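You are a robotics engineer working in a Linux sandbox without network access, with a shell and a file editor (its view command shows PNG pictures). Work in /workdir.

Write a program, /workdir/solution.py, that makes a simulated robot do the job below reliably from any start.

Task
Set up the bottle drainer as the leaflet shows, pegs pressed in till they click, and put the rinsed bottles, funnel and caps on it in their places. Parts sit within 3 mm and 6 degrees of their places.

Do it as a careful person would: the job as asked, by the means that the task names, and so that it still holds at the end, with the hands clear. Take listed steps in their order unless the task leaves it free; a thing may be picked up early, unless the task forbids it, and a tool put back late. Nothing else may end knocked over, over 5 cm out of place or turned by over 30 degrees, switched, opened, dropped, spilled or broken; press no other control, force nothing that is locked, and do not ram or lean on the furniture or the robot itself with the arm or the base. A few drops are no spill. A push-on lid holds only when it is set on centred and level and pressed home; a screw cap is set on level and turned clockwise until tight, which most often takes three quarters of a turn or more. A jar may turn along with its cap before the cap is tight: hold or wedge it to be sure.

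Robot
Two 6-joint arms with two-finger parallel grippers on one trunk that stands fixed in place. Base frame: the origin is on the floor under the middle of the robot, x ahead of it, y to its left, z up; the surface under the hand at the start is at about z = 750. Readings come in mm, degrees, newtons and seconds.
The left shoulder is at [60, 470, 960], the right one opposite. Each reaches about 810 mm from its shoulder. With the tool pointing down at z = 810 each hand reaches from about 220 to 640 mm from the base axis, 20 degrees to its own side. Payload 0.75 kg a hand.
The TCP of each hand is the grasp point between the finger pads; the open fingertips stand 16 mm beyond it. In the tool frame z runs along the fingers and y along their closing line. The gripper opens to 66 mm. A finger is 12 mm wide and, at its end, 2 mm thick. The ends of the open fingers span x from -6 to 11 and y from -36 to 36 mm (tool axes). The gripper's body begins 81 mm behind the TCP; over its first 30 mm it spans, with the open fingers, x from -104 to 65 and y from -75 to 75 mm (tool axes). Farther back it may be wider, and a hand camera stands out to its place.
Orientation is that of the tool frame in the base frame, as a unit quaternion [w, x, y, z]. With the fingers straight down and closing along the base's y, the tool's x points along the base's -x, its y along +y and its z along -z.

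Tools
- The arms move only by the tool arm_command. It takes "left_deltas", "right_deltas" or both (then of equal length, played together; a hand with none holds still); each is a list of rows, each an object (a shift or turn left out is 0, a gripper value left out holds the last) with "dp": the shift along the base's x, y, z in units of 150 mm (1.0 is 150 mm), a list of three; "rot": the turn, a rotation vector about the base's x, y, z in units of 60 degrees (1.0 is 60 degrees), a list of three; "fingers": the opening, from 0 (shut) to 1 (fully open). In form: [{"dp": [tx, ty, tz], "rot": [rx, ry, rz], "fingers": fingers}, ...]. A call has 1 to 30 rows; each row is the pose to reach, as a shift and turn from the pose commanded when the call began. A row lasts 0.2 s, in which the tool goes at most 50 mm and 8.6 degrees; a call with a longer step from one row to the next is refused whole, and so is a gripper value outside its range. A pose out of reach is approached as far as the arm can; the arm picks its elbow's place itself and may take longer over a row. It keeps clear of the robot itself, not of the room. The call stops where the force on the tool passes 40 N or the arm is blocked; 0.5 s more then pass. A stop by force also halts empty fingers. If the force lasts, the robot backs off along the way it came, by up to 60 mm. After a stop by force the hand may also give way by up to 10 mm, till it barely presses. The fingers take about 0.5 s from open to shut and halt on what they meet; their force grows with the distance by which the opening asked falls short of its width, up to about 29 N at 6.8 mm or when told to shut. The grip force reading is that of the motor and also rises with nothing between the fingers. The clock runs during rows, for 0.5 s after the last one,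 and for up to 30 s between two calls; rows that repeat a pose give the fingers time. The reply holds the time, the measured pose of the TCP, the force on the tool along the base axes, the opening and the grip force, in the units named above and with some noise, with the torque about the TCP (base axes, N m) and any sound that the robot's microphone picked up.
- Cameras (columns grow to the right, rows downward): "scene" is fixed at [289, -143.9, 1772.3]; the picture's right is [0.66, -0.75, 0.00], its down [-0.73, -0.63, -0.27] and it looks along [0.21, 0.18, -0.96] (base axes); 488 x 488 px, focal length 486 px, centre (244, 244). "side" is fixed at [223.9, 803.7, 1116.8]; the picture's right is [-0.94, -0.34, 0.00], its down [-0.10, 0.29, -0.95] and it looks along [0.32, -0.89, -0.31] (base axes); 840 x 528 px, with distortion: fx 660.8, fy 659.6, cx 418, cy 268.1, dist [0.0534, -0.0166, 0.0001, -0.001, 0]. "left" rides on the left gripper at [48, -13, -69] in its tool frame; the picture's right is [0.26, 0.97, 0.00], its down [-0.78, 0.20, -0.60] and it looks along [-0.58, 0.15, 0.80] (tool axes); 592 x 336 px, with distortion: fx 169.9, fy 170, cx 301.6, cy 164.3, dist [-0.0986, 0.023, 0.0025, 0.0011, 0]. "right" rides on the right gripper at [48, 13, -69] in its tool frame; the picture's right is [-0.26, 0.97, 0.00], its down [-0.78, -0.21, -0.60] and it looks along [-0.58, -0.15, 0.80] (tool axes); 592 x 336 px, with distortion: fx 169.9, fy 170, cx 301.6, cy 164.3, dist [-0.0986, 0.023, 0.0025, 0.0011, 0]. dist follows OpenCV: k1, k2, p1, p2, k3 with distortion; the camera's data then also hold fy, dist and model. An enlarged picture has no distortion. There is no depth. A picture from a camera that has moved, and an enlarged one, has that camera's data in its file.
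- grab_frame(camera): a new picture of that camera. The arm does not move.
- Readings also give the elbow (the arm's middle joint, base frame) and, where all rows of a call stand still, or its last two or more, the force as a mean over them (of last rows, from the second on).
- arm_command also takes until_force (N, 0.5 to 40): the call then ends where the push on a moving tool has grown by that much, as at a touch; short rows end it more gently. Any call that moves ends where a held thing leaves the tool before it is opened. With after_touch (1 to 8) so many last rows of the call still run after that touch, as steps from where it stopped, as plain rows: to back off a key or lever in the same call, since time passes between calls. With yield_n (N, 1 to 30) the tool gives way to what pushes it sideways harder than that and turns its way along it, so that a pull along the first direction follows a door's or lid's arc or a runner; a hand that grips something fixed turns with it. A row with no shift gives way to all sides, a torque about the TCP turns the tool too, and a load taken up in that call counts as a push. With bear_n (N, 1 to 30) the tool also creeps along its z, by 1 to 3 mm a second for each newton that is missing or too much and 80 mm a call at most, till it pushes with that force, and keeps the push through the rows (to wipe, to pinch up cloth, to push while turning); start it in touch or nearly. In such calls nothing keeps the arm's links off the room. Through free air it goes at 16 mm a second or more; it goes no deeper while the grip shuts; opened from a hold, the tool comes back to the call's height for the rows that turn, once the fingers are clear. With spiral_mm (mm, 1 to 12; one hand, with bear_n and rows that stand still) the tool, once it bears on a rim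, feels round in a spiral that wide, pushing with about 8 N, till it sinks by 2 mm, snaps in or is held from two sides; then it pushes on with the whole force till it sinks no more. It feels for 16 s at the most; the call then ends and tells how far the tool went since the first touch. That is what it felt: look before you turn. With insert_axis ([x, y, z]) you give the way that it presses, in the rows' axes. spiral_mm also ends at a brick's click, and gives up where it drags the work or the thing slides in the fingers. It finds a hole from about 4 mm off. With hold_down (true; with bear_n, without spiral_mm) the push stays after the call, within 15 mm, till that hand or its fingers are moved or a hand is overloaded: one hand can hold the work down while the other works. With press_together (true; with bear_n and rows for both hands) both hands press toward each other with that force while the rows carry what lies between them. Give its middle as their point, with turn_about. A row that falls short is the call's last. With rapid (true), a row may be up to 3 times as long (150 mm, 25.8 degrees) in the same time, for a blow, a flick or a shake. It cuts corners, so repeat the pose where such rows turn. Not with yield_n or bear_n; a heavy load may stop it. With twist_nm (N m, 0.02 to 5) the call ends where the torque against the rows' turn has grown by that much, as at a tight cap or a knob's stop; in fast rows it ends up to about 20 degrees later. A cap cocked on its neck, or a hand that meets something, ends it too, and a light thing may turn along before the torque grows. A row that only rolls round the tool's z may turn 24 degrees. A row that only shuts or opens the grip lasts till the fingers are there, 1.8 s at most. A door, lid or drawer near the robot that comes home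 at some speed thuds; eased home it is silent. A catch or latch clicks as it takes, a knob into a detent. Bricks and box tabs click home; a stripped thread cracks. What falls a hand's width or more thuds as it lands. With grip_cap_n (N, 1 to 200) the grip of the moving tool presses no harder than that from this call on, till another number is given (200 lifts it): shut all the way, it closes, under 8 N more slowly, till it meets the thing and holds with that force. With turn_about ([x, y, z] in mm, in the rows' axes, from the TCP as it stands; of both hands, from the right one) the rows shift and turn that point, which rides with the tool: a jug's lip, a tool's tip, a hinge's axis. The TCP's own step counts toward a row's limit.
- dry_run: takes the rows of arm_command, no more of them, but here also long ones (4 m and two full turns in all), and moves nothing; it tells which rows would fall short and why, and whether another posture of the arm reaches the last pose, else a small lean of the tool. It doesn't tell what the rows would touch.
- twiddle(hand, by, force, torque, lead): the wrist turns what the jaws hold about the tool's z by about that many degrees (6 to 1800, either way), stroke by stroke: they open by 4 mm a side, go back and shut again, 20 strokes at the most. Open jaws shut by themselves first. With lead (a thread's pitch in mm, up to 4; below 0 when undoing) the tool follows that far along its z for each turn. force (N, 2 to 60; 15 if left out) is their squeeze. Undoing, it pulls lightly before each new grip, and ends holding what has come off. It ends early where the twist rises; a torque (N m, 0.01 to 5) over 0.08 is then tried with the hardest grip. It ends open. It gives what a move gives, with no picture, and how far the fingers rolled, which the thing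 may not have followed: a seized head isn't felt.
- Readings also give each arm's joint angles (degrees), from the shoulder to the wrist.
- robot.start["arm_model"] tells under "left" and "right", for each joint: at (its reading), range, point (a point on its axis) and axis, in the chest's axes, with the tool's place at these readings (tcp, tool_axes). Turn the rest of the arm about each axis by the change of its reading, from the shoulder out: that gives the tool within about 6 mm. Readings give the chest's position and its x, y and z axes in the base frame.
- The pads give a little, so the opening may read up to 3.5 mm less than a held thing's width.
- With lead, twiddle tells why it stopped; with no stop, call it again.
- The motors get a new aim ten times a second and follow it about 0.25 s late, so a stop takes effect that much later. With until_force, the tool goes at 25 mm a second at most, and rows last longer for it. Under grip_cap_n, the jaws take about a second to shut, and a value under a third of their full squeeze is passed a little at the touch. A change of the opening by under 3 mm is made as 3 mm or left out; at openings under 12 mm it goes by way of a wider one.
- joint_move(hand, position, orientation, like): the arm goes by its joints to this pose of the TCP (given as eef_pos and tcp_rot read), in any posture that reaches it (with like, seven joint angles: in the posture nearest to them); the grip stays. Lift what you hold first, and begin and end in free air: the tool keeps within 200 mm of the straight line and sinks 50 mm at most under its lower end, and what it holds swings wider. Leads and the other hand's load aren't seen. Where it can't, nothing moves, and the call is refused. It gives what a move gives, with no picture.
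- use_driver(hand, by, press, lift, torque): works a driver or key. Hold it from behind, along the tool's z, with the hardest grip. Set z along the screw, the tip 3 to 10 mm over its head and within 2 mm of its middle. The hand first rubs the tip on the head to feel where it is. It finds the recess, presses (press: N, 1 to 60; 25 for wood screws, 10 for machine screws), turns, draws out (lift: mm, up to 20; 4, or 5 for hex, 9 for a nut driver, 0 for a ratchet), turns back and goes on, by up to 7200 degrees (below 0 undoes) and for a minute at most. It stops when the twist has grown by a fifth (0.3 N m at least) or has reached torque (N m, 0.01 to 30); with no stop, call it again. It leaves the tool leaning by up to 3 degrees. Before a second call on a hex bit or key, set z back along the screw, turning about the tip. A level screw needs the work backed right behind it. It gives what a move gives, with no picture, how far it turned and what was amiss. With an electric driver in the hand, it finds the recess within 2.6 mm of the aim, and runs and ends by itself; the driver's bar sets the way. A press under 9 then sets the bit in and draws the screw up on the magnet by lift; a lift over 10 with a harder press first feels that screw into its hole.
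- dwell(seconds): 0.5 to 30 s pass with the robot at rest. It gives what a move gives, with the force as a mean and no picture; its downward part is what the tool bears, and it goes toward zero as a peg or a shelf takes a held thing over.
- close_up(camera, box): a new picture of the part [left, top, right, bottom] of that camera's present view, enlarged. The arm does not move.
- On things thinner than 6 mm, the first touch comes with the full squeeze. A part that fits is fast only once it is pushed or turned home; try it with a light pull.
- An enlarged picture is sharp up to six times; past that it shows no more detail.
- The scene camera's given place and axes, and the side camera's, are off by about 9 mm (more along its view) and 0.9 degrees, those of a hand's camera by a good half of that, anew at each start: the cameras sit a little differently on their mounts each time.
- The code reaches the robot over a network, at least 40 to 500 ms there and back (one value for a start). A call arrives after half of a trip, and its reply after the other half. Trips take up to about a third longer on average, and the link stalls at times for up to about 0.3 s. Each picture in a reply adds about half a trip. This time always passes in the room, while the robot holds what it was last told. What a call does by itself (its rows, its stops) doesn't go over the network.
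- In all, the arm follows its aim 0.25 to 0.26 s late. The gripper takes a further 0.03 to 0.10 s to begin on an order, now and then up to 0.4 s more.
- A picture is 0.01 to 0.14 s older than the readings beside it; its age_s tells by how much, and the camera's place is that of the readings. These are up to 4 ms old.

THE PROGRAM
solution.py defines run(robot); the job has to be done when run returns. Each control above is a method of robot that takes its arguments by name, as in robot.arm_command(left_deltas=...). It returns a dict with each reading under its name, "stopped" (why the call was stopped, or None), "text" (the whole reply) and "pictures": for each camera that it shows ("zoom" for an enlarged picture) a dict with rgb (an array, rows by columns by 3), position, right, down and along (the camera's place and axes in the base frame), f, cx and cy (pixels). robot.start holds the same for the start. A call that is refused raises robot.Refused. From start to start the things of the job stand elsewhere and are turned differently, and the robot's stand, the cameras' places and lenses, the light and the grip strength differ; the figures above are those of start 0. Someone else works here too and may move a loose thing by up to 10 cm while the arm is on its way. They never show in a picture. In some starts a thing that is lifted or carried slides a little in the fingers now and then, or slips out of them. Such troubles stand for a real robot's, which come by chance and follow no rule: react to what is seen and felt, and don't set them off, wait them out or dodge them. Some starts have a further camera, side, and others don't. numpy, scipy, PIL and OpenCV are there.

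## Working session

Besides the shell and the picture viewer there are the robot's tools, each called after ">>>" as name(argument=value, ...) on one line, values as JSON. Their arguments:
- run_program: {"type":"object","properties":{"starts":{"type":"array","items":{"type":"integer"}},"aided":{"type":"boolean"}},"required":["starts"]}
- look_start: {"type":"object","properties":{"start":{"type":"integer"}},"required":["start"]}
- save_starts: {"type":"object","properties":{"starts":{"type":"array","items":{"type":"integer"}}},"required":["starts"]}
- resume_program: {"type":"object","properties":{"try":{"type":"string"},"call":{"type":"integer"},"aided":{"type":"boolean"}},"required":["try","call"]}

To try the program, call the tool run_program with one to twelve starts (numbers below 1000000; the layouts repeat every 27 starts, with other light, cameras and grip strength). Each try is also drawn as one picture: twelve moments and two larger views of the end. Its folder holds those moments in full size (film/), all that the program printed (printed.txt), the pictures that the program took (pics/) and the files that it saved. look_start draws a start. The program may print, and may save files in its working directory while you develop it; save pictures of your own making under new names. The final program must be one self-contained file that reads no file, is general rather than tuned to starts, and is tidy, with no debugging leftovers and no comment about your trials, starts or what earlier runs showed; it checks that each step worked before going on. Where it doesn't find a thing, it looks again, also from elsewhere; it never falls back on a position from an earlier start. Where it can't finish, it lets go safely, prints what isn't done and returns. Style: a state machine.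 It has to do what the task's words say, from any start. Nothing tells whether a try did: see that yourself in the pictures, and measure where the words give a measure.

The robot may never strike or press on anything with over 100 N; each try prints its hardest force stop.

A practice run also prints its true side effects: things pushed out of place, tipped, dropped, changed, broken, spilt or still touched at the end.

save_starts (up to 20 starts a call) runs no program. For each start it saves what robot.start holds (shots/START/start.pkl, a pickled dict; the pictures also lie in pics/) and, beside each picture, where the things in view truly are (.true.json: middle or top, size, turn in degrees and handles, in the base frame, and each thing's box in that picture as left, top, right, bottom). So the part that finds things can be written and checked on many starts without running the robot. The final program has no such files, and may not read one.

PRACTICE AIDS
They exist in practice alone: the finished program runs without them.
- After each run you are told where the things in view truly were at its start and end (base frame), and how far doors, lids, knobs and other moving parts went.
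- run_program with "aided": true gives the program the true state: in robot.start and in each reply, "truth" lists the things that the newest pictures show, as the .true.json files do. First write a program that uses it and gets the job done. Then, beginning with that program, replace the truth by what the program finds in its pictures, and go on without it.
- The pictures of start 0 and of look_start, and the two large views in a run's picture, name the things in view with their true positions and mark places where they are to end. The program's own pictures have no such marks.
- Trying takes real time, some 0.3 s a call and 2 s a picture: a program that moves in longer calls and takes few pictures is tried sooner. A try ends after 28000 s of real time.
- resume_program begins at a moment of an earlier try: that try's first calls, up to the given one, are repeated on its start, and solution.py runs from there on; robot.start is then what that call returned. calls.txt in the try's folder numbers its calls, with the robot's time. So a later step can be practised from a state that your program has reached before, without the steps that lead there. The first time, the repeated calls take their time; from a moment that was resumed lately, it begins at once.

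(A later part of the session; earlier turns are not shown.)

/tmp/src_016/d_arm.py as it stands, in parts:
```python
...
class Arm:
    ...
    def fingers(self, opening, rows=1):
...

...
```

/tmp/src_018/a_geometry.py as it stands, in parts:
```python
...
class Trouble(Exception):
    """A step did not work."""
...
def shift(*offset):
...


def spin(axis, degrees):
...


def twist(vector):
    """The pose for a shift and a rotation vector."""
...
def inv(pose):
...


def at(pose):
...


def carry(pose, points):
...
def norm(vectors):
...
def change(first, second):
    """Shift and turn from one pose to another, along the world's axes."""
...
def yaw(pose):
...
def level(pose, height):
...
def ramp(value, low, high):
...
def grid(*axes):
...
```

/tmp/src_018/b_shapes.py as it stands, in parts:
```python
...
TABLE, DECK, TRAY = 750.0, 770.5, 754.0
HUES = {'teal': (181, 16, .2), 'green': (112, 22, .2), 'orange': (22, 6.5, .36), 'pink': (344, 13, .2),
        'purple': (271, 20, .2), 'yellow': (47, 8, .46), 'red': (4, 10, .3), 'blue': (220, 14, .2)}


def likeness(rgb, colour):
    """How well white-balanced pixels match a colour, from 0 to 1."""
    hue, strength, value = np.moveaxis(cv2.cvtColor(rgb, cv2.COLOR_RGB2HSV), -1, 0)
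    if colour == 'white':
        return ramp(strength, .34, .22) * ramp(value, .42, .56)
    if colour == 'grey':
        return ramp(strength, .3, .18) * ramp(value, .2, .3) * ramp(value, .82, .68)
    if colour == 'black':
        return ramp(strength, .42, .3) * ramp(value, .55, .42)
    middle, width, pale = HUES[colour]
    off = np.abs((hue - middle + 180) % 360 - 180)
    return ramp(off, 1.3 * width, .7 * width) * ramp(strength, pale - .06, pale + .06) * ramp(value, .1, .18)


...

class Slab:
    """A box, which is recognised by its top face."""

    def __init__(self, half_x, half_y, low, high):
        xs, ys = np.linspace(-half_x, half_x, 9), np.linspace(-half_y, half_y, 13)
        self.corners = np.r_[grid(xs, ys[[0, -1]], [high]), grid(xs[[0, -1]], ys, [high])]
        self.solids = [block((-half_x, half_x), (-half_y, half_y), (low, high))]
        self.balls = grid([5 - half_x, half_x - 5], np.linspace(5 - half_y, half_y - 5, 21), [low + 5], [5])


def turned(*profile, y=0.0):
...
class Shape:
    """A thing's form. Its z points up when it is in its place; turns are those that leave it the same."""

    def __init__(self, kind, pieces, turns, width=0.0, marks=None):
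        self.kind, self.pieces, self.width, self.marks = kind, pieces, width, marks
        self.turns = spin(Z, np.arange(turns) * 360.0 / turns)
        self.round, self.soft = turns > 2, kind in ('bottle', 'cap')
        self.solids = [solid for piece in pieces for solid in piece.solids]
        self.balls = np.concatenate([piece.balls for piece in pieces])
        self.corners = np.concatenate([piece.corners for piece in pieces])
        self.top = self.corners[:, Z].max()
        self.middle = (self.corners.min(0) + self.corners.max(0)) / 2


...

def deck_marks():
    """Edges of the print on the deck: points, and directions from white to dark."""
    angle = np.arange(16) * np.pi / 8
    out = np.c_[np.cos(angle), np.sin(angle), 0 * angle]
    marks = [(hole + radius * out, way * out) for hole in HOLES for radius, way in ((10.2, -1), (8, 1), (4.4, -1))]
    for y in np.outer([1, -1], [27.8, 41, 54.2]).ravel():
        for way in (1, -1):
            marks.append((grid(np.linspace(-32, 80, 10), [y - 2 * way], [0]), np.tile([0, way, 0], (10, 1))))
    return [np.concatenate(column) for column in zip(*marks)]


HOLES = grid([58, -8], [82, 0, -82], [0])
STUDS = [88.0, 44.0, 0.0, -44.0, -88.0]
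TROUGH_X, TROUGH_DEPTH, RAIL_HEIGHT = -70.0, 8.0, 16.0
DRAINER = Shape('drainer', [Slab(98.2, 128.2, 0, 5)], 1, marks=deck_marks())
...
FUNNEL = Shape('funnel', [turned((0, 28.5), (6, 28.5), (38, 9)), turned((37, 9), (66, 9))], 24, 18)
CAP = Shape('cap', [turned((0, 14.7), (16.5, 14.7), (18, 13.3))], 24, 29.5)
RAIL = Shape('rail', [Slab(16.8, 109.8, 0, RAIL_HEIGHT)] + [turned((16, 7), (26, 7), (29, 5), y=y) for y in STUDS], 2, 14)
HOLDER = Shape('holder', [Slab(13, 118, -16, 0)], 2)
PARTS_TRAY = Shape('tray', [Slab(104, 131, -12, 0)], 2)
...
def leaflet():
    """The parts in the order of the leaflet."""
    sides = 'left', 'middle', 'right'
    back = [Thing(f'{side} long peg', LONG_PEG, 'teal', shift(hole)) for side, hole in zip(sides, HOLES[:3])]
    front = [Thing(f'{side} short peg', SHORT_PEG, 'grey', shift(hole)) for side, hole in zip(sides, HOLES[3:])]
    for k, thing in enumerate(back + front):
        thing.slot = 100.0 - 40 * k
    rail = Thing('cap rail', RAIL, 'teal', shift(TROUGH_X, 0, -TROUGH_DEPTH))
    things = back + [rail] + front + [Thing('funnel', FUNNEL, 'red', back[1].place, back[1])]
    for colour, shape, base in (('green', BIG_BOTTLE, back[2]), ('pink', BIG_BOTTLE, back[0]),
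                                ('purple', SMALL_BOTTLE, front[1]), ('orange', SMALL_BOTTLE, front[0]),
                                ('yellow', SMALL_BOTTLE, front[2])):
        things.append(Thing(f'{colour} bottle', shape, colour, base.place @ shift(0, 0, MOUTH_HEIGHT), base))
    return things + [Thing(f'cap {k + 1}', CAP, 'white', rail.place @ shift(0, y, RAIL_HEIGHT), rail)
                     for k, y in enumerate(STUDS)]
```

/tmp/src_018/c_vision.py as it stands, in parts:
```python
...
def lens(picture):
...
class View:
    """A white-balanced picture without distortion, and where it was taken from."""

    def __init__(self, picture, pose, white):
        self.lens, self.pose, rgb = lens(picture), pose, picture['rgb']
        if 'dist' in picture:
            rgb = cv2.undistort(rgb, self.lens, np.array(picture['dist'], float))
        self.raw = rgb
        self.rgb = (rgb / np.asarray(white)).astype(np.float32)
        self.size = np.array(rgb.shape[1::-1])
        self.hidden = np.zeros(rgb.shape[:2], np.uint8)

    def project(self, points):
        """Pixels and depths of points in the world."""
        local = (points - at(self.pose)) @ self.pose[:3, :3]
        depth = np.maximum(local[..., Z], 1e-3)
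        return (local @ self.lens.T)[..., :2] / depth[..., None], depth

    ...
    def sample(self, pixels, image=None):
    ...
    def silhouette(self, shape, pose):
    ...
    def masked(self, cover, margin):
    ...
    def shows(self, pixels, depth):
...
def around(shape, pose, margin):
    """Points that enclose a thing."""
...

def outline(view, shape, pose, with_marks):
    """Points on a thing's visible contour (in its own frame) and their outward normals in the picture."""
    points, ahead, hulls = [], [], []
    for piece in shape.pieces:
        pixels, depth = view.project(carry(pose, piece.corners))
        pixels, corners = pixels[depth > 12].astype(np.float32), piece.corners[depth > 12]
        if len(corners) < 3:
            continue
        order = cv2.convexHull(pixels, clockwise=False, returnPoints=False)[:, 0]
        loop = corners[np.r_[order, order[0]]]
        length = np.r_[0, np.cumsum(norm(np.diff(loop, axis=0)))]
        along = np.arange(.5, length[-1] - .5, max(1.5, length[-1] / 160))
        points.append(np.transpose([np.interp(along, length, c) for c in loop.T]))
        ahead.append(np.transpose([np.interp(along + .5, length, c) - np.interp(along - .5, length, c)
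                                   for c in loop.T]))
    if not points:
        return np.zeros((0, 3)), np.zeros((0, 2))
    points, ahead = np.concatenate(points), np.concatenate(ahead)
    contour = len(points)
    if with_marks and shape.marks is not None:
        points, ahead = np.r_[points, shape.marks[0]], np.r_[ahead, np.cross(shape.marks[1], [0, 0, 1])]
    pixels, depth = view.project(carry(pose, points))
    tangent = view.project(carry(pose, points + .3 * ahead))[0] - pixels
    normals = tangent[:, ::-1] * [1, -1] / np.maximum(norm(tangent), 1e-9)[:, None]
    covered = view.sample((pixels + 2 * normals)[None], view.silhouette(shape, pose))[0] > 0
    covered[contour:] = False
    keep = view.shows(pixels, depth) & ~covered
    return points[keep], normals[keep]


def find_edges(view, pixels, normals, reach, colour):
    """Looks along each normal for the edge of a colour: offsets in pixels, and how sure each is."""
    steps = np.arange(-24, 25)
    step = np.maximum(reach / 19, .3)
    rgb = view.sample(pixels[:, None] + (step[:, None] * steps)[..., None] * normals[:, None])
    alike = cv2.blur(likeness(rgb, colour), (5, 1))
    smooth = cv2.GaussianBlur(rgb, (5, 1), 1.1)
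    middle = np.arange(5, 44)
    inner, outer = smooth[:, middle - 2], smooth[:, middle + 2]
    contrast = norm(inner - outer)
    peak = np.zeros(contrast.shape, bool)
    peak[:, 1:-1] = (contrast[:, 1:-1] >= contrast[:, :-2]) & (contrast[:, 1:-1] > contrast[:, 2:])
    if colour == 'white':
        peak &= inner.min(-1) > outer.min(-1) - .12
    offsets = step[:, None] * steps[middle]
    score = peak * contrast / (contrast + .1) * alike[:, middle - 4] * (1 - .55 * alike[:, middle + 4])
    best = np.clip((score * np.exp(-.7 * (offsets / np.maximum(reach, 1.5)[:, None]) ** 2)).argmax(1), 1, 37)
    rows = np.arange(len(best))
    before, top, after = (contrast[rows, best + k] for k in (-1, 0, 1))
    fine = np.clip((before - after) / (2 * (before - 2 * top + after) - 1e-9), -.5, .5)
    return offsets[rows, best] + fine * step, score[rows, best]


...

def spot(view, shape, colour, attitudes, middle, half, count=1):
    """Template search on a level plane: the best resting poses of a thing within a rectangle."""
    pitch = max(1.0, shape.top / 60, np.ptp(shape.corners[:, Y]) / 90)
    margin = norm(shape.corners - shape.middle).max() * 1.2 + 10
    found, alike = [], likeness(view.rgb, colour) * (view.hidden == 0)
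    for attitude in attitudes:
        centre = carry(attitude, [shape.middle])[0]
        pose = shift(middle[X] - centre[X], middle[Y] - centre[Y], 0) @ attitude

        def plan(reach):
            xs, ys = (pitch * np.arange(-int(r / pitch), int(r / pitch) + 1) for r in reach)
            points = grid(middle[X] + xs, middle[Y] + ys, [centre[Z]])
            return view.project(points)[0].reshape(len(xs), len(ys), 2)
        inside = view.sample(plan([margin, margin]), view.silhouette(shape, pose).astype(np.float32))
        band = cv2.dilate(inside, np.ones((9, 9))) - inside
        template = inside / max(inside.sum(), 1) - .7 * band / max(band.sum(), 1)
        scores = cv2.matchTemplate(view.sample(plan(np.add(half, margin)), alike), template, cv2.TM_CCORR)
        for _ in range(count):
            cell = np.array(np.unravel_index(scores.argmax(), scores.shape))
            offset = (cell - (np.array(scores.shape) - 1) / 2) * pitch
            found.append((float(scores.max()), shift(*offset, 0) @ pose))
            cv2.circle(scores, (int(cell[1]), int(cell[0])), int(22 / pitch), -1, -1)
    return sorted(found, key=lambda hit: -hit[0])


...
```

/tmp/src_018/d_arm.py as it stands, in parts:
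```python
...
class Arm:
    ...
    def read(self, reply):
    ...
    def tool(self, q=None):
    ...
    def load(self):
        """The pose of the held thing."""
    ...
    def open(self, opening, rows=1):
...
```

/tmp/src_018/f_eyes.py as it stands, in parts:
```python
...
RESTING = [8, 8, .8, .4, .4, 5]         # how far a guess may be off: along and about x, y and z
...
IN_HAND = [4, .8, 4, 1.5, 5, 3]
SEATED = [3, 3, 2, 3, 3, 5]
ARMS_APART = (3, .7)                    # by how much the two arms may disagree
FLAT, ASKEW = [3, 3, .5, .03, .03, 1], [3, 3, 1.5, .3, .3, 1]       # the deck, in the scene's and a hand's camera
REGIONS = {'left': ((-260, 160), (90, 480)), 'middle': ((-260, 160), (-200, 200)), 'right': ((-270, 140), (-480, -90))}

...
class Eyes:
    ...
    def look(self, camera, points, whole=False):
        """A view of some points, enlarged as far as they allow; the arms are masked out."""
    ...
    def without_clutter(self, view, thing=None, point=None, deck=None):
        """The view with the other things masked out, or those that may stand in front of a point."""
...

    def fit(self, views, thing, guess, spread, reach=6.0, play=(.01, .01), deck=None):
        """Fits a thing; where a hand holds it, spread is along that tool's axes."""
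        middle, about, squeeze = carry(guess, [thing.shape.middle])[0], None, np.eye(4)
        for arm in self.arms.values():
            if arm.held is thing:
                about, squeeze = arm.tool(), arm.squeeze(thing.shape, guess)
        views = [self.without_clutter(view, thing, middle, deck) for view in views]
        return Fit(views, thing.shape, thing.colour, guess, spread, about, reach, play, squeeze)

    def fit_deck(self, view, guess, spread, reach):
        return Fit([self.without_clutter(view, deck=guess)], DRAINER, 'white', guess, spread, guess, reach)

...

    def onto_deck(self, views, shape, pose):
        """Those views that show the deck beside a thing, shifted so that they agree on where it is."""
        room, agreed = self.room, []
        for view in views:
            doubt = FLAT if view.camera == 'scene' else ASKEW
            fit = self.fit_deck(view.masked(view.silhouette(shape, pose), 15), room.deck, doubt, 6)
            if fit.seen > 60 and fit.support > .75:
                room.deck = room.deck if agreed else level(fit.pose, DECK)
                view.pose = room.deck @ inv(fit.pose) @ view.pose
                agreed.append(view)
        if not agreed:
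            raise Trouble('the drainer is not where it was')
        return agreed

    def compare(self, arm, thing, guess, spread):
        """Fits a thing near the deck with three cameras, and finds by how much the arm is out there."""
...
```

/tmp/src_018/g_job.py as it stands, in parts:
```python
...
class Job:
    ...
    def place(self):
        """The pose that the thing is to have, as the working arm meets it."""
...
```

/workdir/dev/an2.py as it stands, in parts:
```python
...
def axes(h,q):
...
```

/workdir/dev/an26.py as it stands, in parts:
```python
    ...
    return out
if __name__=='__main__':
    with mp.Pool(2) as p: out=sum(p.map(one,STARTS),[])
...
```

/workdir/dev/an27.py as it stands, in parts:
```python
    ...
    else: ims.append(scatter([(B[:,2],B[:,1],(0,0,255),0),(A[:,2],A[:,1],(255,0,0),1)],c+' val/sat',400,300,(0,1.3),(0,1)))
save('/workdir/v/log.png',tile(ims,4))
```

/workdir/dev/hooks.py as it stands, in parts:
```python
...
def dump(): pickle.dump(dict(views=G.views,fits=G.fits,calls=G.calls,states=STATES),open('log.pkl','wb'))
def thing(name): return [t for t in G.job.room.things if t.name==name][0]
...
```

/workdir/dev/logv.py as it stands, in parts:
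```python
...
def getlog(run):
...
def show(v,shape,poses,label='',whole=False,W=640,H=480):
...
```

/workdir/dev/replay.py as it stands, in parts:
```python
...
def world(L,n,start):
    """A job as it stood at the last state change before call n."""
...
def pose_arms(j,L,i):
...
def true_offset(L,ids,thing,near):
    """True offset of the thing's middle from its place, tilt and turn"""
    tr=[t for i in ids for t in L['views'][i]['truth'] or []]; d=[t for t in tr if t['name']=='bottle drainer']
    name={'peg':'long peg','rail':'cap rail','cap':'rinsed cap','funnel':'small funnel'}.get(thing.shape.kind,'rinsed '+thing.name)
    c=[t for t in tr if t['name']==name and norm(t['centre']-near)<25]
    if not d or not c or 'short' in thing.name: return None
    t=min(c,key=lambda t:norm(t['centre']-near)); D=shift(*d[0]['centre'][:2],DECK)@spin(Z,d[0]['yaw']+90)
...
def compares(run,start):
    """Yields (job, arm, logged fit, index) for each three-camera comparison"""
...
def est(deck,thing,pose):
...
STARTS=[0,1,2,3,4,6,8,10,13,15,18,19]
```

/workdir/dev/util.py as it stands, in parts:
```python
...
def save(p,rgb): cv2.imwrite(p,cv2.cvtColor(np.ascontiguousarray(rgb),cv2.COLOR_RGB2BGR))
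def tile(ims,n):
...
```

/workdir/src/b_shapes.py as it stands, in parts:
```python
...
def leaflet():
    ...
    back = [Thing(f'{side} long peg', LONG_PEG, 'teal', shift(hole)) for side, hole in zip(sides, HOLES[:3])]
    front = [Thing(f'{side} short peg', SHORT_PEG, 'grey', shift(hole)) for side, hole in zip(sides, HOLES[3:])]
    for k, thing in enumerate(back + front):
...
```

```bash
cd /workdir/dev; python an23.py; cd ../src; python - <<'EOF'
import re
p='b_shapes.py'; s=open(p).read()
s=s.replace("""HUES = {'teal': (181, 16, .2), 'green': (112, 22, .2), 'orange': (22, 6.5, .36), 'pink': (344, 13, .2),
        'purple': (271, 20, .2), 'yellow': (47, 8, .46), 'red': (4, 10, .3), 'blue': (220, 14, .2)}
""","""HUES = {'teal': (180, 16, .2), 'green': (108, 30, .17), 'orange': (21.5, 7, .36), 'pink': (347, 15, .2),
        'purple': (277, 28, .15), 'yellow': (46.5, 8, .46), 'red': (7, 12, .3), 'blue': (220, 14, .2)}
""")
s=s.replace("""    if colour == 'grey':
        return ramp(strength, .3, .18) * ramp(value, .2, .3) * ramp(value, .82, .68)
""","""    if colour == 'pale':
        return ramp(strength, .45, .3) * (.6 * ramp(value, .16, .28) + .4 * ramp(value, .5, .8))
    if colour == 'grey':
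        return ramp(strength, .36, .2) * ramp(value, .1, .18) * ramp(value, .82, .68)
""")
s=s.replace('''class Slab:
    """A box, which is recognised by its top face."""

    def __init__(self, half_x, half_y, low, high):
        xs, ys = np.linspace(-half_x, half_x, 9), np.linspace(-half_y, half_y, 13)
        self.corners = np.r_[grid(xs, ys[[0, -1]], [high]), grid(xs[[0, -1]], ys, [high])]
''','''class Slab:
    """A box. Unless it is whole, it is recognised by its top face."""

    def __init__(self, half_x, half_y, low, high, whole=False):
        xs, ys = np.linspace(-half_x, half_x, 9), np.linspace(-half_y, half_y, 13)
        zs = [low, high] if whole else [high]
        self.corners = np.r_[grid(xs, ys[[0, -1]], zs), grid(xs[[0, -1]], ys, zs)]
''')
s=s.replace('''    """A thing's form. Its z points up when it is in its place; turns are those that leave it the same."""

    def __init__(self, kind, pieces, turns, width=0.0, marks=None):
        self.kind, self.pieces, self.width, self.marks = kind, pieces, width, marks
''','''    """A thing's form. Its z points up when it is in its place; turns are those that leave it the same.

    marks are level edges within its contour: points, and directions from the light side to the dark one.
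    """

    def __init__(self, kind, pieces, turns, width=0.0, marks=None):
        self.kind, self.pieces, self.width, self.marks = kind, pieces, width, marks
        self.size_doubt = {'bottle': .015, 'cap': .015, 'funnel': .01, 'peg': .01, 'rail': .005}.get(kind, 0)
''')
s=s.replace('''def deck_marks():
    """Edges of the print on the deck: points, and directions from white to dark."""
    angle = np.arange(16) * np.pi / 8
    out = np.c_[np.cos(angle), np.sin(angle), 0 * angle]
    marks = [(hole + radius * out, way * out) for hole in HOLES for radius, way in ((10.2, -1), (8, 1), (4.4, -1))]
    for y in np.outer([1, -1], [27.8, 41, 54.2]).ravel():
        for way in (1, -1):
            marks.append((grid(np.linspace(-32, 80, 10), [y - 2 * way], [0]), np.tile([0, way, 0], (10, 1))))
    return [np.concatenate(column) for column in zip(*marks)]
''','''def ring_marks(centre, radius, way, count=16):
    out = spin(Z, np.arange(count) * 360 / count)[:, :3, X]
    return np.c_[centre + radius * out, way * out]


def deck_marks():
    """The edges of the print on the deck."""
    rings = [ring_marks(hole, radius, way) for hole in HOLES for radius, way in ((10.2, -1), (8, 1), (4.4, -1))]
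    lines = [grid(np.linspace(-32, 80, 10), [y - 2 * way], [0], [0], [way], [0])
             for y in np.outer([1, -1], [27.8, 41, 54.2]).ravel() for way in (1, -1)]
    return np.concatenate(rings + lines)


def rail_marks():
    """The long edges of the rail's top."""
    return np.concatenate([grid([16.8 * way], np.arange(-105, 106, 5), [RAIL_HEIGHT], [way], [0], [0])
                           for way in (1, -1)])
''')
s=s.replace("""CAP = Shape('cap', [turned((0, 14.7), (16.5, 14.7), (18, 13.3))], 24, 29.5)
RAIL = Shape('rail', [Slab(16.8, 109.8, 0, RAIL_HEIGHT)] + [turned((16, 7), (26, 7), (29, 5), y=y) for y in STUDS], 2, 14)
""","""CAP = Shape('cap', [turned((0, 14.7), (16.5, 14.7), (18, 13.3))], 24, 29.5, ring_marks([0, 0, 18], 13.3, 1, 56))
RAIL = Shape('rail', [Slab(16.8, 109.8, 0, RAIL_HEIGHT, whole=True)]
             + [turned((16, 7), (26, 7), (29, 5), y=y) for y in STUDS], 2, 14, rail_marks())
""")
s=s.replace("CAP, 'white', rail.place","CAP, 'pale', rail.place")
open(p,'w').write(s)

p='c_vision.py'; s=open(p).read()
s=s.replace('''    """A white-balanced picture without distortion, and where it was taken from."""

    def __init__(self, picture, pose, white):
        self.lens, self.pose, rgb = lens(picture), pose, picture['rgb']
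''','''    """A white-balanced picture without distortion, and where it was taken from.

    doubt tells how far it may show a thing from where other views have it, in mm and degrees.
    """
    doubt = 0.0, 0.0

    def __init__(self, picture, pose, white):
        self.lens, self.pose, rgb = lens(picture), pose, picture['rgb']
''')
s=s.replace('''def outline(view, shape, pose, with_marks):
    """Points on a thing's visible contour (in its own frame) and their outward normals in the picture."""''','''def outline(view, shape, pose, with_marks, floor=0.0):
    """Points on a thing's visible contour above a floor (in its own frame), and their normals in the picture."""''')
s=s.replace('''        points, ahead = np.r_[points, shape.marks[0]], np.r_[ahead, np.cross(shape.marks[1], [0, 0, 1])]
''','''        eye = at(inv(pose) @ view.pose) - shape.marks[:, :3]
        facing = (eye * shape.marks[:, 3:]).sum(1) > .1 * norm(eye)
        marks = shape.marks[(eye[:, Z] > 0) & (facing | (shape is DRAINER))]
        points, ahead = np.r_[points, marks[:, :3]], np.r_[ahead, np.cross(marks[:, 3:], [0, 0, 1])]
''')
s=s.replace("keep = view.shows(pixels, depth) & ~covered","keep = view.shows(pixels, depth) & ~covered & (carry(pose, points)[:, Z] > floor)")
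a=s.index('def find_edges'); b=s.index('def spot(')
s=s[:a]+'''def find_edges(view, pixels, normals, reach, colour, lenience):
    """Looks along each normal for the edge of a colour: offsets in pixels, and how sure each is."""
    steps = np.arange(-24, 25)
    step = np.maximum(reach / 19, .3)
    lines = pixels[:, None] + (step[:, None] * steps)[..., None] * normals[:, None]
    along = (normals[:, ::-1] * [1, -1] * (.7 + 2 * step[:, None]))[:, None]
    rgb = sum(view.sample(lines + way * along) for way in (-1, 0, 1)) / 3
    alike = cv2.blur(likeness(rgb, colour), (5, 1))
    smooth = cv2.GaussianBlur(rgb, (5, 1), 1.1)
    middle = np.arange(5, 44)
    inner, outer = smooth[:, middle - 2], smooth[:, middle + 2]
    contrast = norm(inner - outer)
    peak = np.zeros(contrast.shape, bool)
    peak[:, 1:-1] = (contrast[:, 1:-1] >= contrast[:, :-2]) & (contrast[:, 1:-1] > contrast[:, 2:])
    if colour == 'white':
        peak &= inner.min(-1) > outer.min(-1) - .12
    offsets = step[:, None] * steps[middle]
    inside, outside = alike[:, middle - 4], alike[:, middle + 4]
    score = peak * contrast / (contrast + TUNE['c']) * (lenience + (1 - lenience) * inside) * (1 - .55 * outside)
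    best = np.clip((score * np.exp(-.7 * (offsets / np.maximum(reach, 1.5)[:, None]) ** 2)).argmax(1), 1, 37)
    rows = np.arange(len(best))
    before, top, after = (contrast[rows, best + k] for k in (-1, 0, 1))
    fine = np.clip((before - after) / (2 * (before - 2 * top + after) - 1e-9), -.5, .5)
    return offsets[rows, best] + fine * step, score[rows, best]


TUNE = dict(c=.1, lenience=.3, weight=1., sure=.15)


class Fit:
    """Moves a thing's model till its contour lies on the edges in some views.

    spread tells how far the guess may be off along and about the axes of the frame `about`. Each view may have the
    thing a little elsewhere, most of all along its line of sight. pose is what they agree on and last what the last
    view makes of it; support is the share of the visible contour that was found.
    """

    def __init__(self, views, shape, colour, guess, spread, about=None, reach=6.0, squeeze=np.eye(4), floor=0.0):
        middle = carry(guess, [shape.middle])[0]
        about = shift(middle) if about is None else about
        self.shape, self.colour, self.floor = shape, colour, floor
        self.place = lambda step: about @ twist(step) @ inv(about) @ guess @ squeeze
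        shares = np.zeros((len(views), 6, len(views) + 1, 7))
        for k, view in enumerate(views):
            shares[k, :, 0, :6] = np.diag(spread)
            shares[k, :, k + 1, :6] = np.diag(np.repeat(view.doubt, 3))
            shares[k, :3, k + 1, 6] = shape.size_doubt * (middle - at(view.pose)) @ about[:3, :3]
        shares = shares.reshape(len(views), 6, -1)
        self.step, reaches = np.zeros(shares.shape[-1]), [reach]
        while reaches[-1] > 1.3:
            reaches.append(reaches[-1] * .6)
        for reach in [reach] + reaches + reaches[-1:]:
            edges = [self.edges(view, share, reach) for view, share in zip(views, shares)]
            for _ in range(4):
                self.improve([edge for edge in edges if edge])
        self.seen = sum(len(edge[2]) for edge in edges if edge)
        self.support = self.found / max(self.seen, 1)
        self.doubts = shares[0] @ inv(self.information) @ shares[0].T
        poses = self.place([spread * self.step[:6], shares[-1, :, :-1] @ self.step[:-1]]) @ inv(squeeze)
        self.pose, self.last = poses @ spin(Z, -yaw(inv(guess) @ poses[0]) * shape.round)

    def edges(self, view, share, reach):
        pose, near = self.place(share @ self.step), reach < 3
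        points, normals = outline(view, self.shape, pose, near, self.floor)
        if not len(points):
            return None
        pixels, depth = view.project(carry(pose, points))
        reach = reach * view.lens[0, 0] / depth
        offsets, sure = find_edges(view, pixels, normals, reach, self.colour, TUNE['lenience'] * near)
        return view, share, points, normals, pixels + offsets[:, None] * normals, sure, np.maximum(reach / 3, .5)

    def improve(self, edges):
        self.found, self.information, pull = 0, np.eye(len(self.step)), self.step.copy()
        for view, share, points, normals, found, sure, scale in edges:
            poses = self.place(share @ self.step + np.r_[np.zeros((1, 6)), .01 * np.eye(6)])
            misses = ((view.project(carry(poses, points))[0] - found) * normals).sum(-1)
            slope = share.T @ (misses[1:] - misses[0]) / .01
            weight = TUNE['weight'] * ramp(sure, .1, .5) / (1 + (misses[0] / scale) ** 2) / (scale + .5) ** 2
            self.information += (slope * weight) @ slope.T
            pull += (slope * weight) @ misses[0]
            self.found += int(((sure > TUNE['sure']) & (np.abs(misses[0]) < 1.5 * scale + .3)).sum())
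        self.step = self.step - np.linalg.solve(self.information, pull)


'''+s[b:]
open(p,'w').write(s)

p='f_eyes.py'; s=open(p).read()
s=s.replace("ARMS_APART = (3, .7)                    # by how much the two arms may disagree\n","ARMS_APART = 2, .6                      # by how much the two arms may disagree, in mm and degrees\n")
a=s.index('    def fit(self'); b=s.index('    def fit_deck')
s=s[:a]+'''    def fit(self, views, thing, guess, spread, reach=6.0):
        """Fits a thing; where a hand holds it, spread is along that tool's axes."""
        middle, about, squeeze = carry(guess, [thing.shape.middle])[0], None, np.eye(4)
        for arm in self.arms.values():
            if arm.held is thing:
                about, squeeze = arm.tool(), arm.squeeze(thing.shape, guess)
        views = [self.without_clutter(view, thing, middle) for view in views]
        floor = self.room.floor(middle) if thing.shape.kind in ('peg', 'rail') else 0
        return Fit(views, thing.shape, thing.colour, guess, spread, about, reach, squeeze, floor)

    def fit_held(self, views, arm):
        """Fits what a hand holds, also where it has swung or slid between the fingers."""
        fits = [self.fit(views, arm.held, arm.load(), IN_HAND)]
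        for swing in (0, 10, -10, 22, -22, 36, -36):
            if max(fit.support for fit in fits) < .72:
                guess = arm.tool() @ spin(Y, swing) @ arm.grip
                fits.append(self.fit(views, arm.held, guess, np.multiply(IN_HAND, [2, 1, 2, 2, 1.5, 2]), 13))
        return max(fits, key=lambda fit: fit.support + .05 * (fit is fits[0]))

'''+s[b:]
a=s.index('    def onto_deck')
s=s[:a]+'''    def compare(self, arm, thing, pose):
        """Three cameras' views of a thing near the deck, shifted so that they agree on where the deck is."""
        room, found = self.room, False
        points = np.r_[around(DRAINER, room.deck, 0), around(thing.shape, pose, 5)]
        height = carry(pose, [thing.shape.middle])[0, Z] - DECK
        views = [self.look(camera, points, camera == arm.name) for camera in ('scene', arm.partner.name, arm.name)]
        for view, spread, least in zip(views, (FLAT, ASKEW, CLOSE_BY), (60, 60, 80)):
            fit = self.fit_deck(view.masked(view.silhouette(thing.shape, pose), 15), room.deck, spread, 2 * spread[X])
            own = view.camera == arm.name
            if fit.seen > least and fit.support > .75:
                if not found and (view.camera == 'scene' or norm(at(fit.pose) - at(room.deck)) > 3):
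                    room.deck = level(fit.pose, DECK)
                view.pose, found = room.deck @ inv(fit.pose) @ view.pose, True
                view.doubt = (.5, .15) if own else (.5 + .007 * height, .5)
            else:
                view.doubt = (.8, .25) if own else ARMS_APART
        if not found:
            raise Trouble('the drainer is not where it was')
        return views
'''
s=s.replace("FLAT, ASKEW = [3, 3, .5, .03, .03, 1], [3, 3, 1.5, .3, .3, 1]       # the deck, in the scene's and a hand's camera\n","FLAT = [3, 3, .5, .03, .03, 1]          # the deck in the scene camera, in the idle hand's and in the working hand's\nASKEW = [3, 3, 1.5, .3, .3, 1]\nCLOSE_BY = [2, 2, 1.5, .25, .25, .3]\n")
open(p,'w').write(s)
EOF
```

```text
peg
  own      n 81 mean [ 0.47  0.28 -0.65  0.28  0.03] sd [0.93 0.86 0.71 0.5  0.93] p95xy 2.3
  owndeck  n 68 mean [ 0.27  0.34 -0.24  0.32 -0.02] sd [0.81 0.68 0.54 0.49 0.94] p95xy 1.9
  scene    n  5 mean [ 0.51  0.77 -0.8  -0.07  0.22] sd [1.01 0.09 0.34 0.49 0.96] p95xy 1.8
  watch    n 81 mean [ 0.33 -0.23  0.01  0.1   0.03] sd [0.68 0.71 0.59 0.35 0.93] p95xy 1.9
  raw      n 81 mean [ 0.17 -0.31 -0.3   0.09  0.03] sd [0.85 0.77 0.75 0.34 0.93] p95xy 2.2
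rail
  own      n 80 mean [ 0.27  0.35  8.76 -2.37 -0.03] sd [2.22 0.59 0.76 9.1  0.38] p95xy 6.1
  owndeck  n 47 mean [ 0.69  0.29  8.8  -4.38 -0.04] sd [ 2.25  0.52  0.71 11.15  0.41] p95xy 5.7
  scene    n 80 mean [ 0.72 -0.42  9.92 -1.71 -0.05] sd [2.67 0.6  1.61 9.46 0.37] p95xy 6.2
  watch    n 80 mean [ 0.55  2.12  9.45 -2.   -0.04] sd [2.05 2.4  1.96 9.1  0.36] p95xy 8.5
  raw      n 80 mean [ 0.7   2.22  9.37 -1.96 -0.08] sd [2.22 2.28 1.98 9.02 0.39] p95xy 8.4
bottle high
  own      n118 mean [ 0.99  0.02 -0.48  1.27  2.07] sd [0.9  0.8  0.85 1.56 1.19] p95xy 2.7
  scene    n 74 mean [ 0.46  1.18 -0.37  1.08  1.26] sd [1.87 1.06 1.25 1.74 1.17] p95xy 4.3
  watch    n118 mean [-0.12 -1.16  0.23  0.11  1.86] sd [0.83 1.52 0.72 0.53 1.44] p95xy 4.3
  raw      n118 mean [-0.09 -1.24  0.06  0.12  1.86] sd [0.97 1.58 0.87 0.53 1.41] p95xy 4.3
bottle low
  own      n 86 mean [ 0.97 -0.07 -0.62  0.79  0.68] sd [0.77 0.6  1.   1.09 1.32] p95xy 2.3
  owndeck  n  5 mean [0.81 0.38 0.59 1.48 1.51] sd [0.37 0.63 0.39 0.44 1.26] p95xy 1.5
  scene    n 52 mean [ 0.58  1.31 -0.68  2.33  0.23] sd [3.3  1.04 1.38 2.98 1.35] p95xy 7.2
  watch    n 86 mean [-0.5   0.06 -0.07  0.06  0.64] sd [1.52 1.15 0.69 0.56 1.36] p95xy 5.0
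  raw      n 86 mean [-0.31 -0.01 -0.32  0.09  0.64] sd [1.47 1.08 0.84 0.58 1.36] p95xy 4.8
bottle seated
  own      n 58 mean [ 1.36 -0.02 -0.81  0.67  0.6 ] sd [0.92 0.52 1.02 0.8  1.97] p95xy 2.9
  owndeck  n  7 mean [ 1.13 -0.07 -0.36  0.4  -0.03] sd [0.5  0.38 0.94 0.52 2.02] p95xy 1.7
  scene    n 58 mean [ 0.7   0.78 -1.13  1.1   0.26] sd [1.59 0.98 1.1  1.3  1.21] p95xy 4.5
  watch    n 58 mean [ 0.06  0.07 -0.35  0.31  0.5 ] sd [0.62 1.39 0.56 0.41 2.28] p95xy 3.1
  raw      n 58 mean [ 0.22 -0.07 -0.58  0.3   0.38] sd [0.6  1.26 0.8  0.4  2.19] p95xy 2.9
funnel
  own      n 15 mean [ 0.7  -0.01 -0.02  0.25 -1.41] sd [0.78 0.54 0.38 0.43 2.41] p95xy 2.0
  scene    n 11 mean [ 0.62  0.39 -0.02  0.34 -1.4 ] sd [0.58 0.45 0.34 0.34 2.8 ] p95xy 1.6
  watch    n 15 mean [ 0.19  0.6  -0.23  0.49 -1.41] sd [0.72 2.51 1.33 0.63 2.41] p95xy 4.5
  raw      n 15 mean [ 0.14  0.36 -0.65  0.54 -1.41] sd [0.74 2.25 1.44 0.64 2.41] p95xy 4.1
cap
  own      n 27 mean [-1.96 -1.    1.93  0.17  7.17] sd [2.11 1.25 1.02 1.66 6.02] p95xy 6.1
  owndeck  n 25 mean [-2.26 -0.85  2.04  0.42  6.82] sd [1.92 1.16 0.96 1.41 6.14] p95xy 5.9
  scene    n  2 mean [-0.76  0.18  0.46  1.39  0.44] sd [0.11 0.11 0.07 0.18 0.55] p95xy 0.9
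  watch    n 10 mean [-0.32  0.19  0.9  -0.52  7.87] sd [0.44 0.66 0.61 1.55 5.3 ] p95xy 1.5
  raw      n 10 mean [ 0.26  0.38  0.44 -0.58  7.87] sd [0.72 0.65 0.84 1.6  5.3 ] p95xy 1.7
```

```bash
cd /workdir/dev; cat > bench.py <<'EOF'
"""python bench.py [k=v ...]: replays the three-camera looks of run 018"""
from replay import *
import multiprocessing as mp
for a in sys.argv[1:]:
    if '=' in a: TUNE[a.split('=')[0]]=float(a.split('=')[1])
def one(s):
    out=[]; cnt={}
    for j,arm,f,k in compares('018',s):
        t=j.thing; e=j.eyes; room=j.room; guess=f['guess']; key=(t.name,j.state); cnt[key]=cnt.get(key,0)+1
        if cnt[key]>3: continue
        try: views=e.compare(arm,t,guess)
        except Trouble: print(s,k,'no deck'); continue
        fit=e.fit_held(views,arm) if arm.held else e.fit(views,t,guess,SEATED)
        neg=np.nan
        if cnt[key]==1:
            h=arm.held; arm.held=None; neg=e.fit(views,t,shift(0,0,t.shape.top+15)@shift(12,12,0)@guess,SEATED); neg=neg.support if neg.seen>40 else np.nan; arm.held=h
        out.append(dict(s=s,k=k,name=t.name,kind=t.shape.kind,state=j.state,true=j.true,est=est(room.deck,t,fit.pose),sup=fit.support,old=f['support'],neg=neg,seen=fit.seen))
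    return out
def report(out):
    for name,sel in(('long peg',lambda o:'long' in o['name']),('short peg',lambda o:'short' in o['name']),('rail',lambda o:o['kind']=='rail'),('bottle high',lambda o:o['kind']=='bottle' and o['est'][2]>40),('bottle low',lambda o:o['kind']=='bottle' and o['est'][2]<40 and o['state']!='check'),('bottle seated',lambda o:o['kind']=='bottle' and o['state']=='check'),('funnel',lambda o:o['kind']=='funnel'),('cap',lambda o:o['kind']=='cap')):
        O=[o for o in out if sel(o)]; E=np.array([o['est']-o['true'] for o in O if o['true'] is not None and o['s']!=10]).reshape(-1,5)
        print('%-13s n%3d sup'%(name,len(O)),np.percentile([o['sup'] for o in O],[0,5,50]),'neg',np.nanpercentile([o['neg'] for o in O],[50,95,100]),*(['mean',np.median(E,0),'sd',E.std(0),'p95 %.1f'%np.percentile(norm(E[:,:2]),95)] if len(E) else []))
    print('low:',' '.join(f"{o['s']}:{o['k']}:{o['name'][:6]}:{o['sup']:.2f}" for o in sorted(out,key=lambda o:o['sup'])[:12]))
    bad=[o for o in out if o['true'] is not None]
    print('bad:',' '.join(f"{o['s']}:{o['k']}:{o['name'][:6]}:{(o['est']-o['true'])[:3].round(1)}" for o in sorted(bad,key=lambda o:-norm((o['est']-o['true'])[:2]))[:10]))
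if __name__=='__main__':
    with mp.Pool(2) as p: out=sum(p.map(one,STARTS,1),[])
    pickle.dump(out,open('/tmp/bench.pkl','wb')); report(out)
EOF
export OMP_NUM_THREADS=1 OPENBLAS_NUM_THREADS=1; time python bench.py
```

```text
long peg      n 80 sup [0.93 0.94 0.98] neg [0.28 0.47 0.52] mean [0.08 0.22 0.25 0.14 0.  ] sd [0.65 0.44 0.35 0.37 0.89] p95 1.3
short peg     n 67 sup [0.89 0.92 0.97] neg [0.33 0.48 0.51]
rail          n 43 sup [0.78 0.81 0.92] neg [0.21 0.44 0.47] mean [-0.13  0.31  0.61  0.44 -0.02] sd [0.4  0.55 0.53 0.73 0.36] p95 1.2
bottle high   n145 sup [0.81 0.86 0.95] neg [0.13 0.23 0.31] mean [ 0.45  0.19 -0.23  0.14  2.09] sd [0.69 0.73 0.61 0.55 1.44] p95 1.9
bottle low    n 88 sup [0.78 0.83 0.94] neg [0.14 0.24 0.27] mean [ 0.08  0.05 -0.3   0.13  0.92] sd [0.62 0.58 0.63 0.72 1.3 ] p95 1.5
bottle seated n 54 sup [0.83 0.87 0.94] neg [0.13 0.21 0.26] mean [ 0.2   0.11 -0.22  0.31  0.62] sd [0.61 0.53 0.66 0.42 1.25] p95 1.4
funnel        n 25 sup [0.87 0.88 0.94] neg [0.18 0.3  0.3 ] mean [ 0.46  0.05 -0.02  0.23 -2.09] sd [0.64 0.54 0.41 0.53 2.38] p95 1.6
cap           n 50 sup [0.78 0.84 0.95] neg [0.37 0.51 0.53] mean [-0.41  0.07  0.91 -0.25 10.94] sd [ 0.47  0.55  0.35  0.57 23.51] p95 1.3
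low: 8:659:cap 2:0.78 0:459:cap ra:0.78 2:642:yellow:0.78 8:292:green :0.80 8:655:cap 2:0.80 8:144:cap ra:0.81 19:296:purple:0.81 10:200:cap ra:0.81 8:132:cap ra:0.82 13:705:cap 3:0.82 2:276:purple:0.82 1:221:green :0.82
bad: 10:296:funnel:[-2.5  2.5  0.2] 10:326:green :[ 0.   3.  -0.6] 10:418:green :[ 3.   0.4 -1. ] 10:358:green :[-0.   2.8 -0.2] 10:300:funnel:[-1.6  2.   0. ] 10:310:green :[ 1.   2.2 -0.8] 3:1545:pink b:[1.9 1.3 0.8] 8:284:green :[ 2.   1.1 -0.2] 0:549:green :[ 0.4 -2.2 -0.9] 10:386:green :[-0.2  2.2  0.3]
real	0m48.663s
user	1m24.953s
sys	0m2.311s
```

```bash
cd /workdir/dev; export OMP_NUM_THREADS=1 OPENBLAS_NUM_THREADS=1; python bench.py weight=.25 | cut -c1-170; python bench.py lenience=.2 c=.07| cut -c1-170
```

```text
10 426 no deck
long peg      n 80 sup [0.91 0.94 0.98] neg [0.24 0.46 0.48] mean [0.1  0.21 0.39 0.15 0.  ] sd [0.63 0.42 0.32 0.37 0.89] p95 1.3
short peg     n 67 sup [0.89 0.92 0.97] neg [0.27 0.46 0.47]
rail          n 43 sup [0.65 0.76 0.92] neg [0.18 0.31 0.41] mean [ 0.01  0.23  0.66  0.35 -0.01] sd [0.62 0.56 0.5  3.44 0.35] p95 1.3
bottle high   n145 sup [0.8  0.86 0.94] neg [0.11 0.21 0.33] mean [ 0.44  0.24 -0.13  0.06  2.71] sd [0.69 0.73 0.58 0.5  1.52] p95 1.9
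bottle low    n 87 sup [0.81 0.85 0.94] neg [0.1  0.19 0.25] mean [ 0.14  0.08 -0.24  0.07  1.08] sd [0.62 0.59 0.61 0.55 1.44] p95 1.5
bottle seated n 54 sup [0.86 0.87 0.93] neg [0.13 0.2  0.25] mean [ 0.18  0.11 -0.33  0.26  0.76] sd [0.56 0.5  0.66 0.45 1.29] p95 1.2
funnel        n 25 sup [0.84 0.86 0.94] neg [0.17 0.27 0.28] mean [ 0.44  0.01  0.03  0.23 -2.09] sd [0.66 0.53 0.37 0.48 2.38] p95 1.6
cap           n 50 sup [0.77 0.84 0.95] neg [0.32 0.46 0.49] mean [-0.32  0.02  0.83 -0.47 10.94] sd [ 0.49  0.57  0.37  0.67 23.51] p95 1.3
low: 10:200:cap ra:0.65 18:136:cap ra:0.74 18:140:cap ra:0.76 0:459:cap ra:0.77 8:659:cap 2:0.77 8:144:cap ra:0.79 8:132:cap ra:0.79 19:296:purple:0.80 10:418:green :0.81
bad: 10:296:funnel:[-2.5  2.5  0.3] 10:326:green :[ 0.1  2.9 -0.4] 10:310:green :[ 0.1  2.9 -0.1] 10:358:green :[0.1 2.7 0. ] 18:140:cap ra:[ 2.5 -0.4  2.3] 10:300:funnel
long peg      n 80 sup [0.9  0.92 0.98] neg [0.16 0.37 0.47] mean [0.1  0.24 0.22 0.14 0.  ] sd [0.65 0.45 0.36 0.37 0.89] p95 1.2
short peg     n 67 sup [0.91 0.93 0.98] neg [0.31 0.49 0.58]
rail          n 43 sup [0.76 0.8  0.92] neg [0.18 0.39 0.43] mean [-0.12  0.49  0.6   0.45 -0.04] sd [0.39 0.56 0.54 0.73 0.36] p95 1.3
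bottle high   n145 sup [0.75 0.81 0.91] neg [0.1  0.21 0.28] mean [ 0.46  0.18 -0.19  0.12  2.07] sd [0.68 0.73 0.61 0.58 1.43] p95 1.9
bottle low    n 88 sup [0.72 0.8  0.9 ] neg [0.09 0.17 0.19] mean [ 0.11  0.04 -0.28  0.15  0.92] sd [0.63 0.58 0.64 0.76 1.3 ] p95 1.5
bottle seated n 54 sup [0.79 0.81 0.89] neg [0.08 0.16 0.17] mean [ 0.22  0.14 -0.22  0.29  0.54] sd [0.63 0.53 0.66 0.44 1.23] p95 1.4
funnel        n 25 sup [0.82 0.85 0.93] neg [0.11 0.18 0.19] mean [ 0.47  0.04 -0.07  0.24 -2.09] sd [0.65 0.53 0.38 0.47 2.38] p95 1.6
cap           n 50 sup [0.83 0.87 0.96] neg [0.39 0.54 0.56] mean [-0.41  0.07  0.92 -0.24 10.94] sd [ 0.46  0.55  0.35  0.57 23.51] p95 1.3
low: 8:292:green :0.72 2:642:yellow:0.73 8:296:green :0.74 2:638:yellow:0.75 0:459:cap ra:0.76 8:288:green :0.77 2:650:yellow:0.77 0:663:purple:0.77 0:447:cap ra:0.77 19:
bad: 10:296:funnel:[-2.5  2.5  0.2] 10:418:green :[ 3.   0.3 -1.1] 10:326:green :[ 0.   3.  -0.6] 10:358:green :[-0.   2.8 -0.2] 10:310:green :[ 0.5  2.6 -0.6] 10:300:fun
```

```bash
cd /workdir/dev; cat > bench2.py <<'EOF'
"""replays the looks before grasps and at handovers"""
from replay import *
import multiprocessing as mp
def one(s):
    L=getlog(f'/workdir/runs/018_start{s}'); out=[]; seen=set()
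    for k,f in enumerate(L['fits']):
        ids=[v[0] for v in f['views']]; cams=[L['views'][i]['camera'] for i in ids]
        if f['shape']=='DRAINER' or 'scene' in cams or ids[0] in seen: continue
        j=world(L,L['views'][ids[0]]['n'],s)
        if j.state not in('fetch','hand_over'): continue
        seen.add(ids[0]); j.ids=ids; pose_arms(j,L,ids[0]); t=j.thing; e=j.eyes; guess=f['guess']; views=[e.look(c,around(t.shape,guess,12)) for c in cams]
        if len(ids)==2:
            arm=getattr(j,cams[0]); views[1].doubt=ARMS_APART; views[0].doubt=(.3,.1); fit=e.fit_held(views,arm)
        else: fit=e.fit(views,t,guess,RESTING)
        tr=[x for i in ids for x in L['views'][i]['truth'] or []]; m=carry(fit.last,[t.shape.middle])[0]
        d=min((m-x['centre'] for x in tr),key=norm,default=np.full(3,np.nan))
        out.append(dict(s=s,k=k,name=t.name,kind=t.shape.kind+str(len(ids))+('s' if 'short' in t.name else ''),sup=fit.support,old=f['support'],d=d,dold=norm(m-carry(f['far'],[t.shape.middle])[0])))
    return out
if __name__=='__main__':
    with mp.Pool(2) as p: out=sum(p.map(one,STARTS,1),[])
    for kind in sorted({o['kind'] for o in out}):
        O=[o for o in out if o['kind']==kind]; D=np.array([o['d'] for o in O if norm(o['d'])<10]).reshape(-1,3)
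        print(kind,len(O),'sup',np.percentile([o['sup'] for o in O],[0,10,50]),'old',np.percentile([o['old'] for o in O],[0,10,50]),*([D.mean(0),D.std(0)] if len(D) else []))
    print('low:',' '.join(f"{o['s']}:{o['k']}:{o['name'][:6]}:{o['sup']:.2f}" for o in sorted(out,key=lambda o:o['sup'])[:22]))
EOF
export OMP_NUM_THREADS=1 OPENBLAS_NUM_THREADS=1; time python bench2.py
```

```text
bottle1 45 sup [0.89 0.98 1.  ] old [0.85 0.93 0.99] [-2.2   0.24  0.7 ] [2.8  2.5  0.23]
bottle2 29 sup [0.88 0.92 0.96] old [0.47 0.49 0.73] [-0.87  0.16  0.12] [2.34 1.71 1.91]
cap1 26 sup [0.   0.05 0.92] old [0.   0.   0.49] [-0.83 -0.03  0.24] [2.53 2.32 0.2 ]
funnel1 14 sup [0.55 0.75 0.99] old [0.35 0.44 0.92] [-1.62  0.8   0.14] [2.   2.78 0.38]
peg1 36 sup [0.95 0.96 0.99] old [0.78 0.83 0.86] [0.24 0.27 0.46] [2.92 2.97 0.44]
peg1s 35 sup [0.17 0.66 0.86] old [0.05 0.58 0.68]
peg2 2 sup [0.99 0.99 0.99] old [0.68 0.71 0.82] [-4.03 -1.13  0.91] [1.96 0.34 0.01]
rail1 12 sup [0.56 0.87 0.95] old [0.97 0.98 0.99] [0.18 0.88 0.63] [3.74 2.53 0.35]
low: 3:1647:cap 1:0.00 3:1885:cap 1:0.02 3:1766:cap 1:0.04 3:2004:cap 1:0.07 18:181:left s:0.17 0:731:cap 1:0.45 10:201:left s:0.54 3:253:funnel:0.55 10:160:cap ra:0.56 10:210:middle:0.58 15:547:middle:0.65 3:234:middle:0.67 6:198:middle:0.68 18:462:left s:0.69 18:252:left s:0.70 18:322:left s:0.70 6:229:funnel:0.71 18:392:left s:0.72 6:1854:cap 1:0.78 8:161:left s:0.79 6:189:left s:0.81 0:477:middle:0.82
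real	0m4.878s
user	0m7.343s
sys	0m0.744s
```

```bash
cd /workdir/dev; cat > regr.py <<'EOF'
"""python regr.py RUN s:k ... : redoes single-view grasp fits with the present source and draws them"""
from replay import *
ims=[]
for a in sys.argv[2:]:
    s,k=map(int,a.split(':')); L=getlog(f'/workdir/runs/{sys.argv[1]}_start{s}'); f=L['fits'][k]; ids=[v[0] for v in f['views']]
    j=world(L,L['views'][ids[0]]['n'],s); j.ids=ids; pose_arms(j,L,ids[0]); t=j.thing; e=j.eyes; guess=f['guess']; v=e.look(L['views'][ids[0]]['camera'],around(t.shape,guess,12))
    fit=e.fit_loose([v],t,guess) if hasattr(e,'fit_loose') else e.fit([v],t,guess,RESTING)
    ims.append(show(e.without_clutter(v,t,carry(guess,[t.shape.middle])[0]),t.shape,[(fit.pose,(255,0,0)),(guess,(0,0,255))],f'{a} {fit.support:.2f}',False,400,330)); print(a,change(guess,fit.pose).round(1))
save('/workdir/v/log.png',tile(ims,4))
EOF
python regr.py 018 0:731 10:201 3:253 10:160 15:547 3:234 6:229 18:462
```

```text
0:731 [ 8.4 -3.6  0.4 -0.  -0.   0.7]
10:201 [-4.5 26.2  0.3 -0.  -0.3 -0. ]
3:253 [ 6.7 -8.3 -1.3 -0.1  0.2 -0. ]
10:160 [ 4.   0.5  0.8 -0.2 -0.2  0.9]
15:547 [-7.  28.8 -0.8 -0.   0.1  0. ]
3:234 [-7.7 35.9 -1.  -0.  -0.2 -0. ]
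6:229 [ 1.  -0.7  0.  -0.2  0.1  0. ]
18:462 [-3.4 -9.5 -0.   0.  -0.1  0. ]
```

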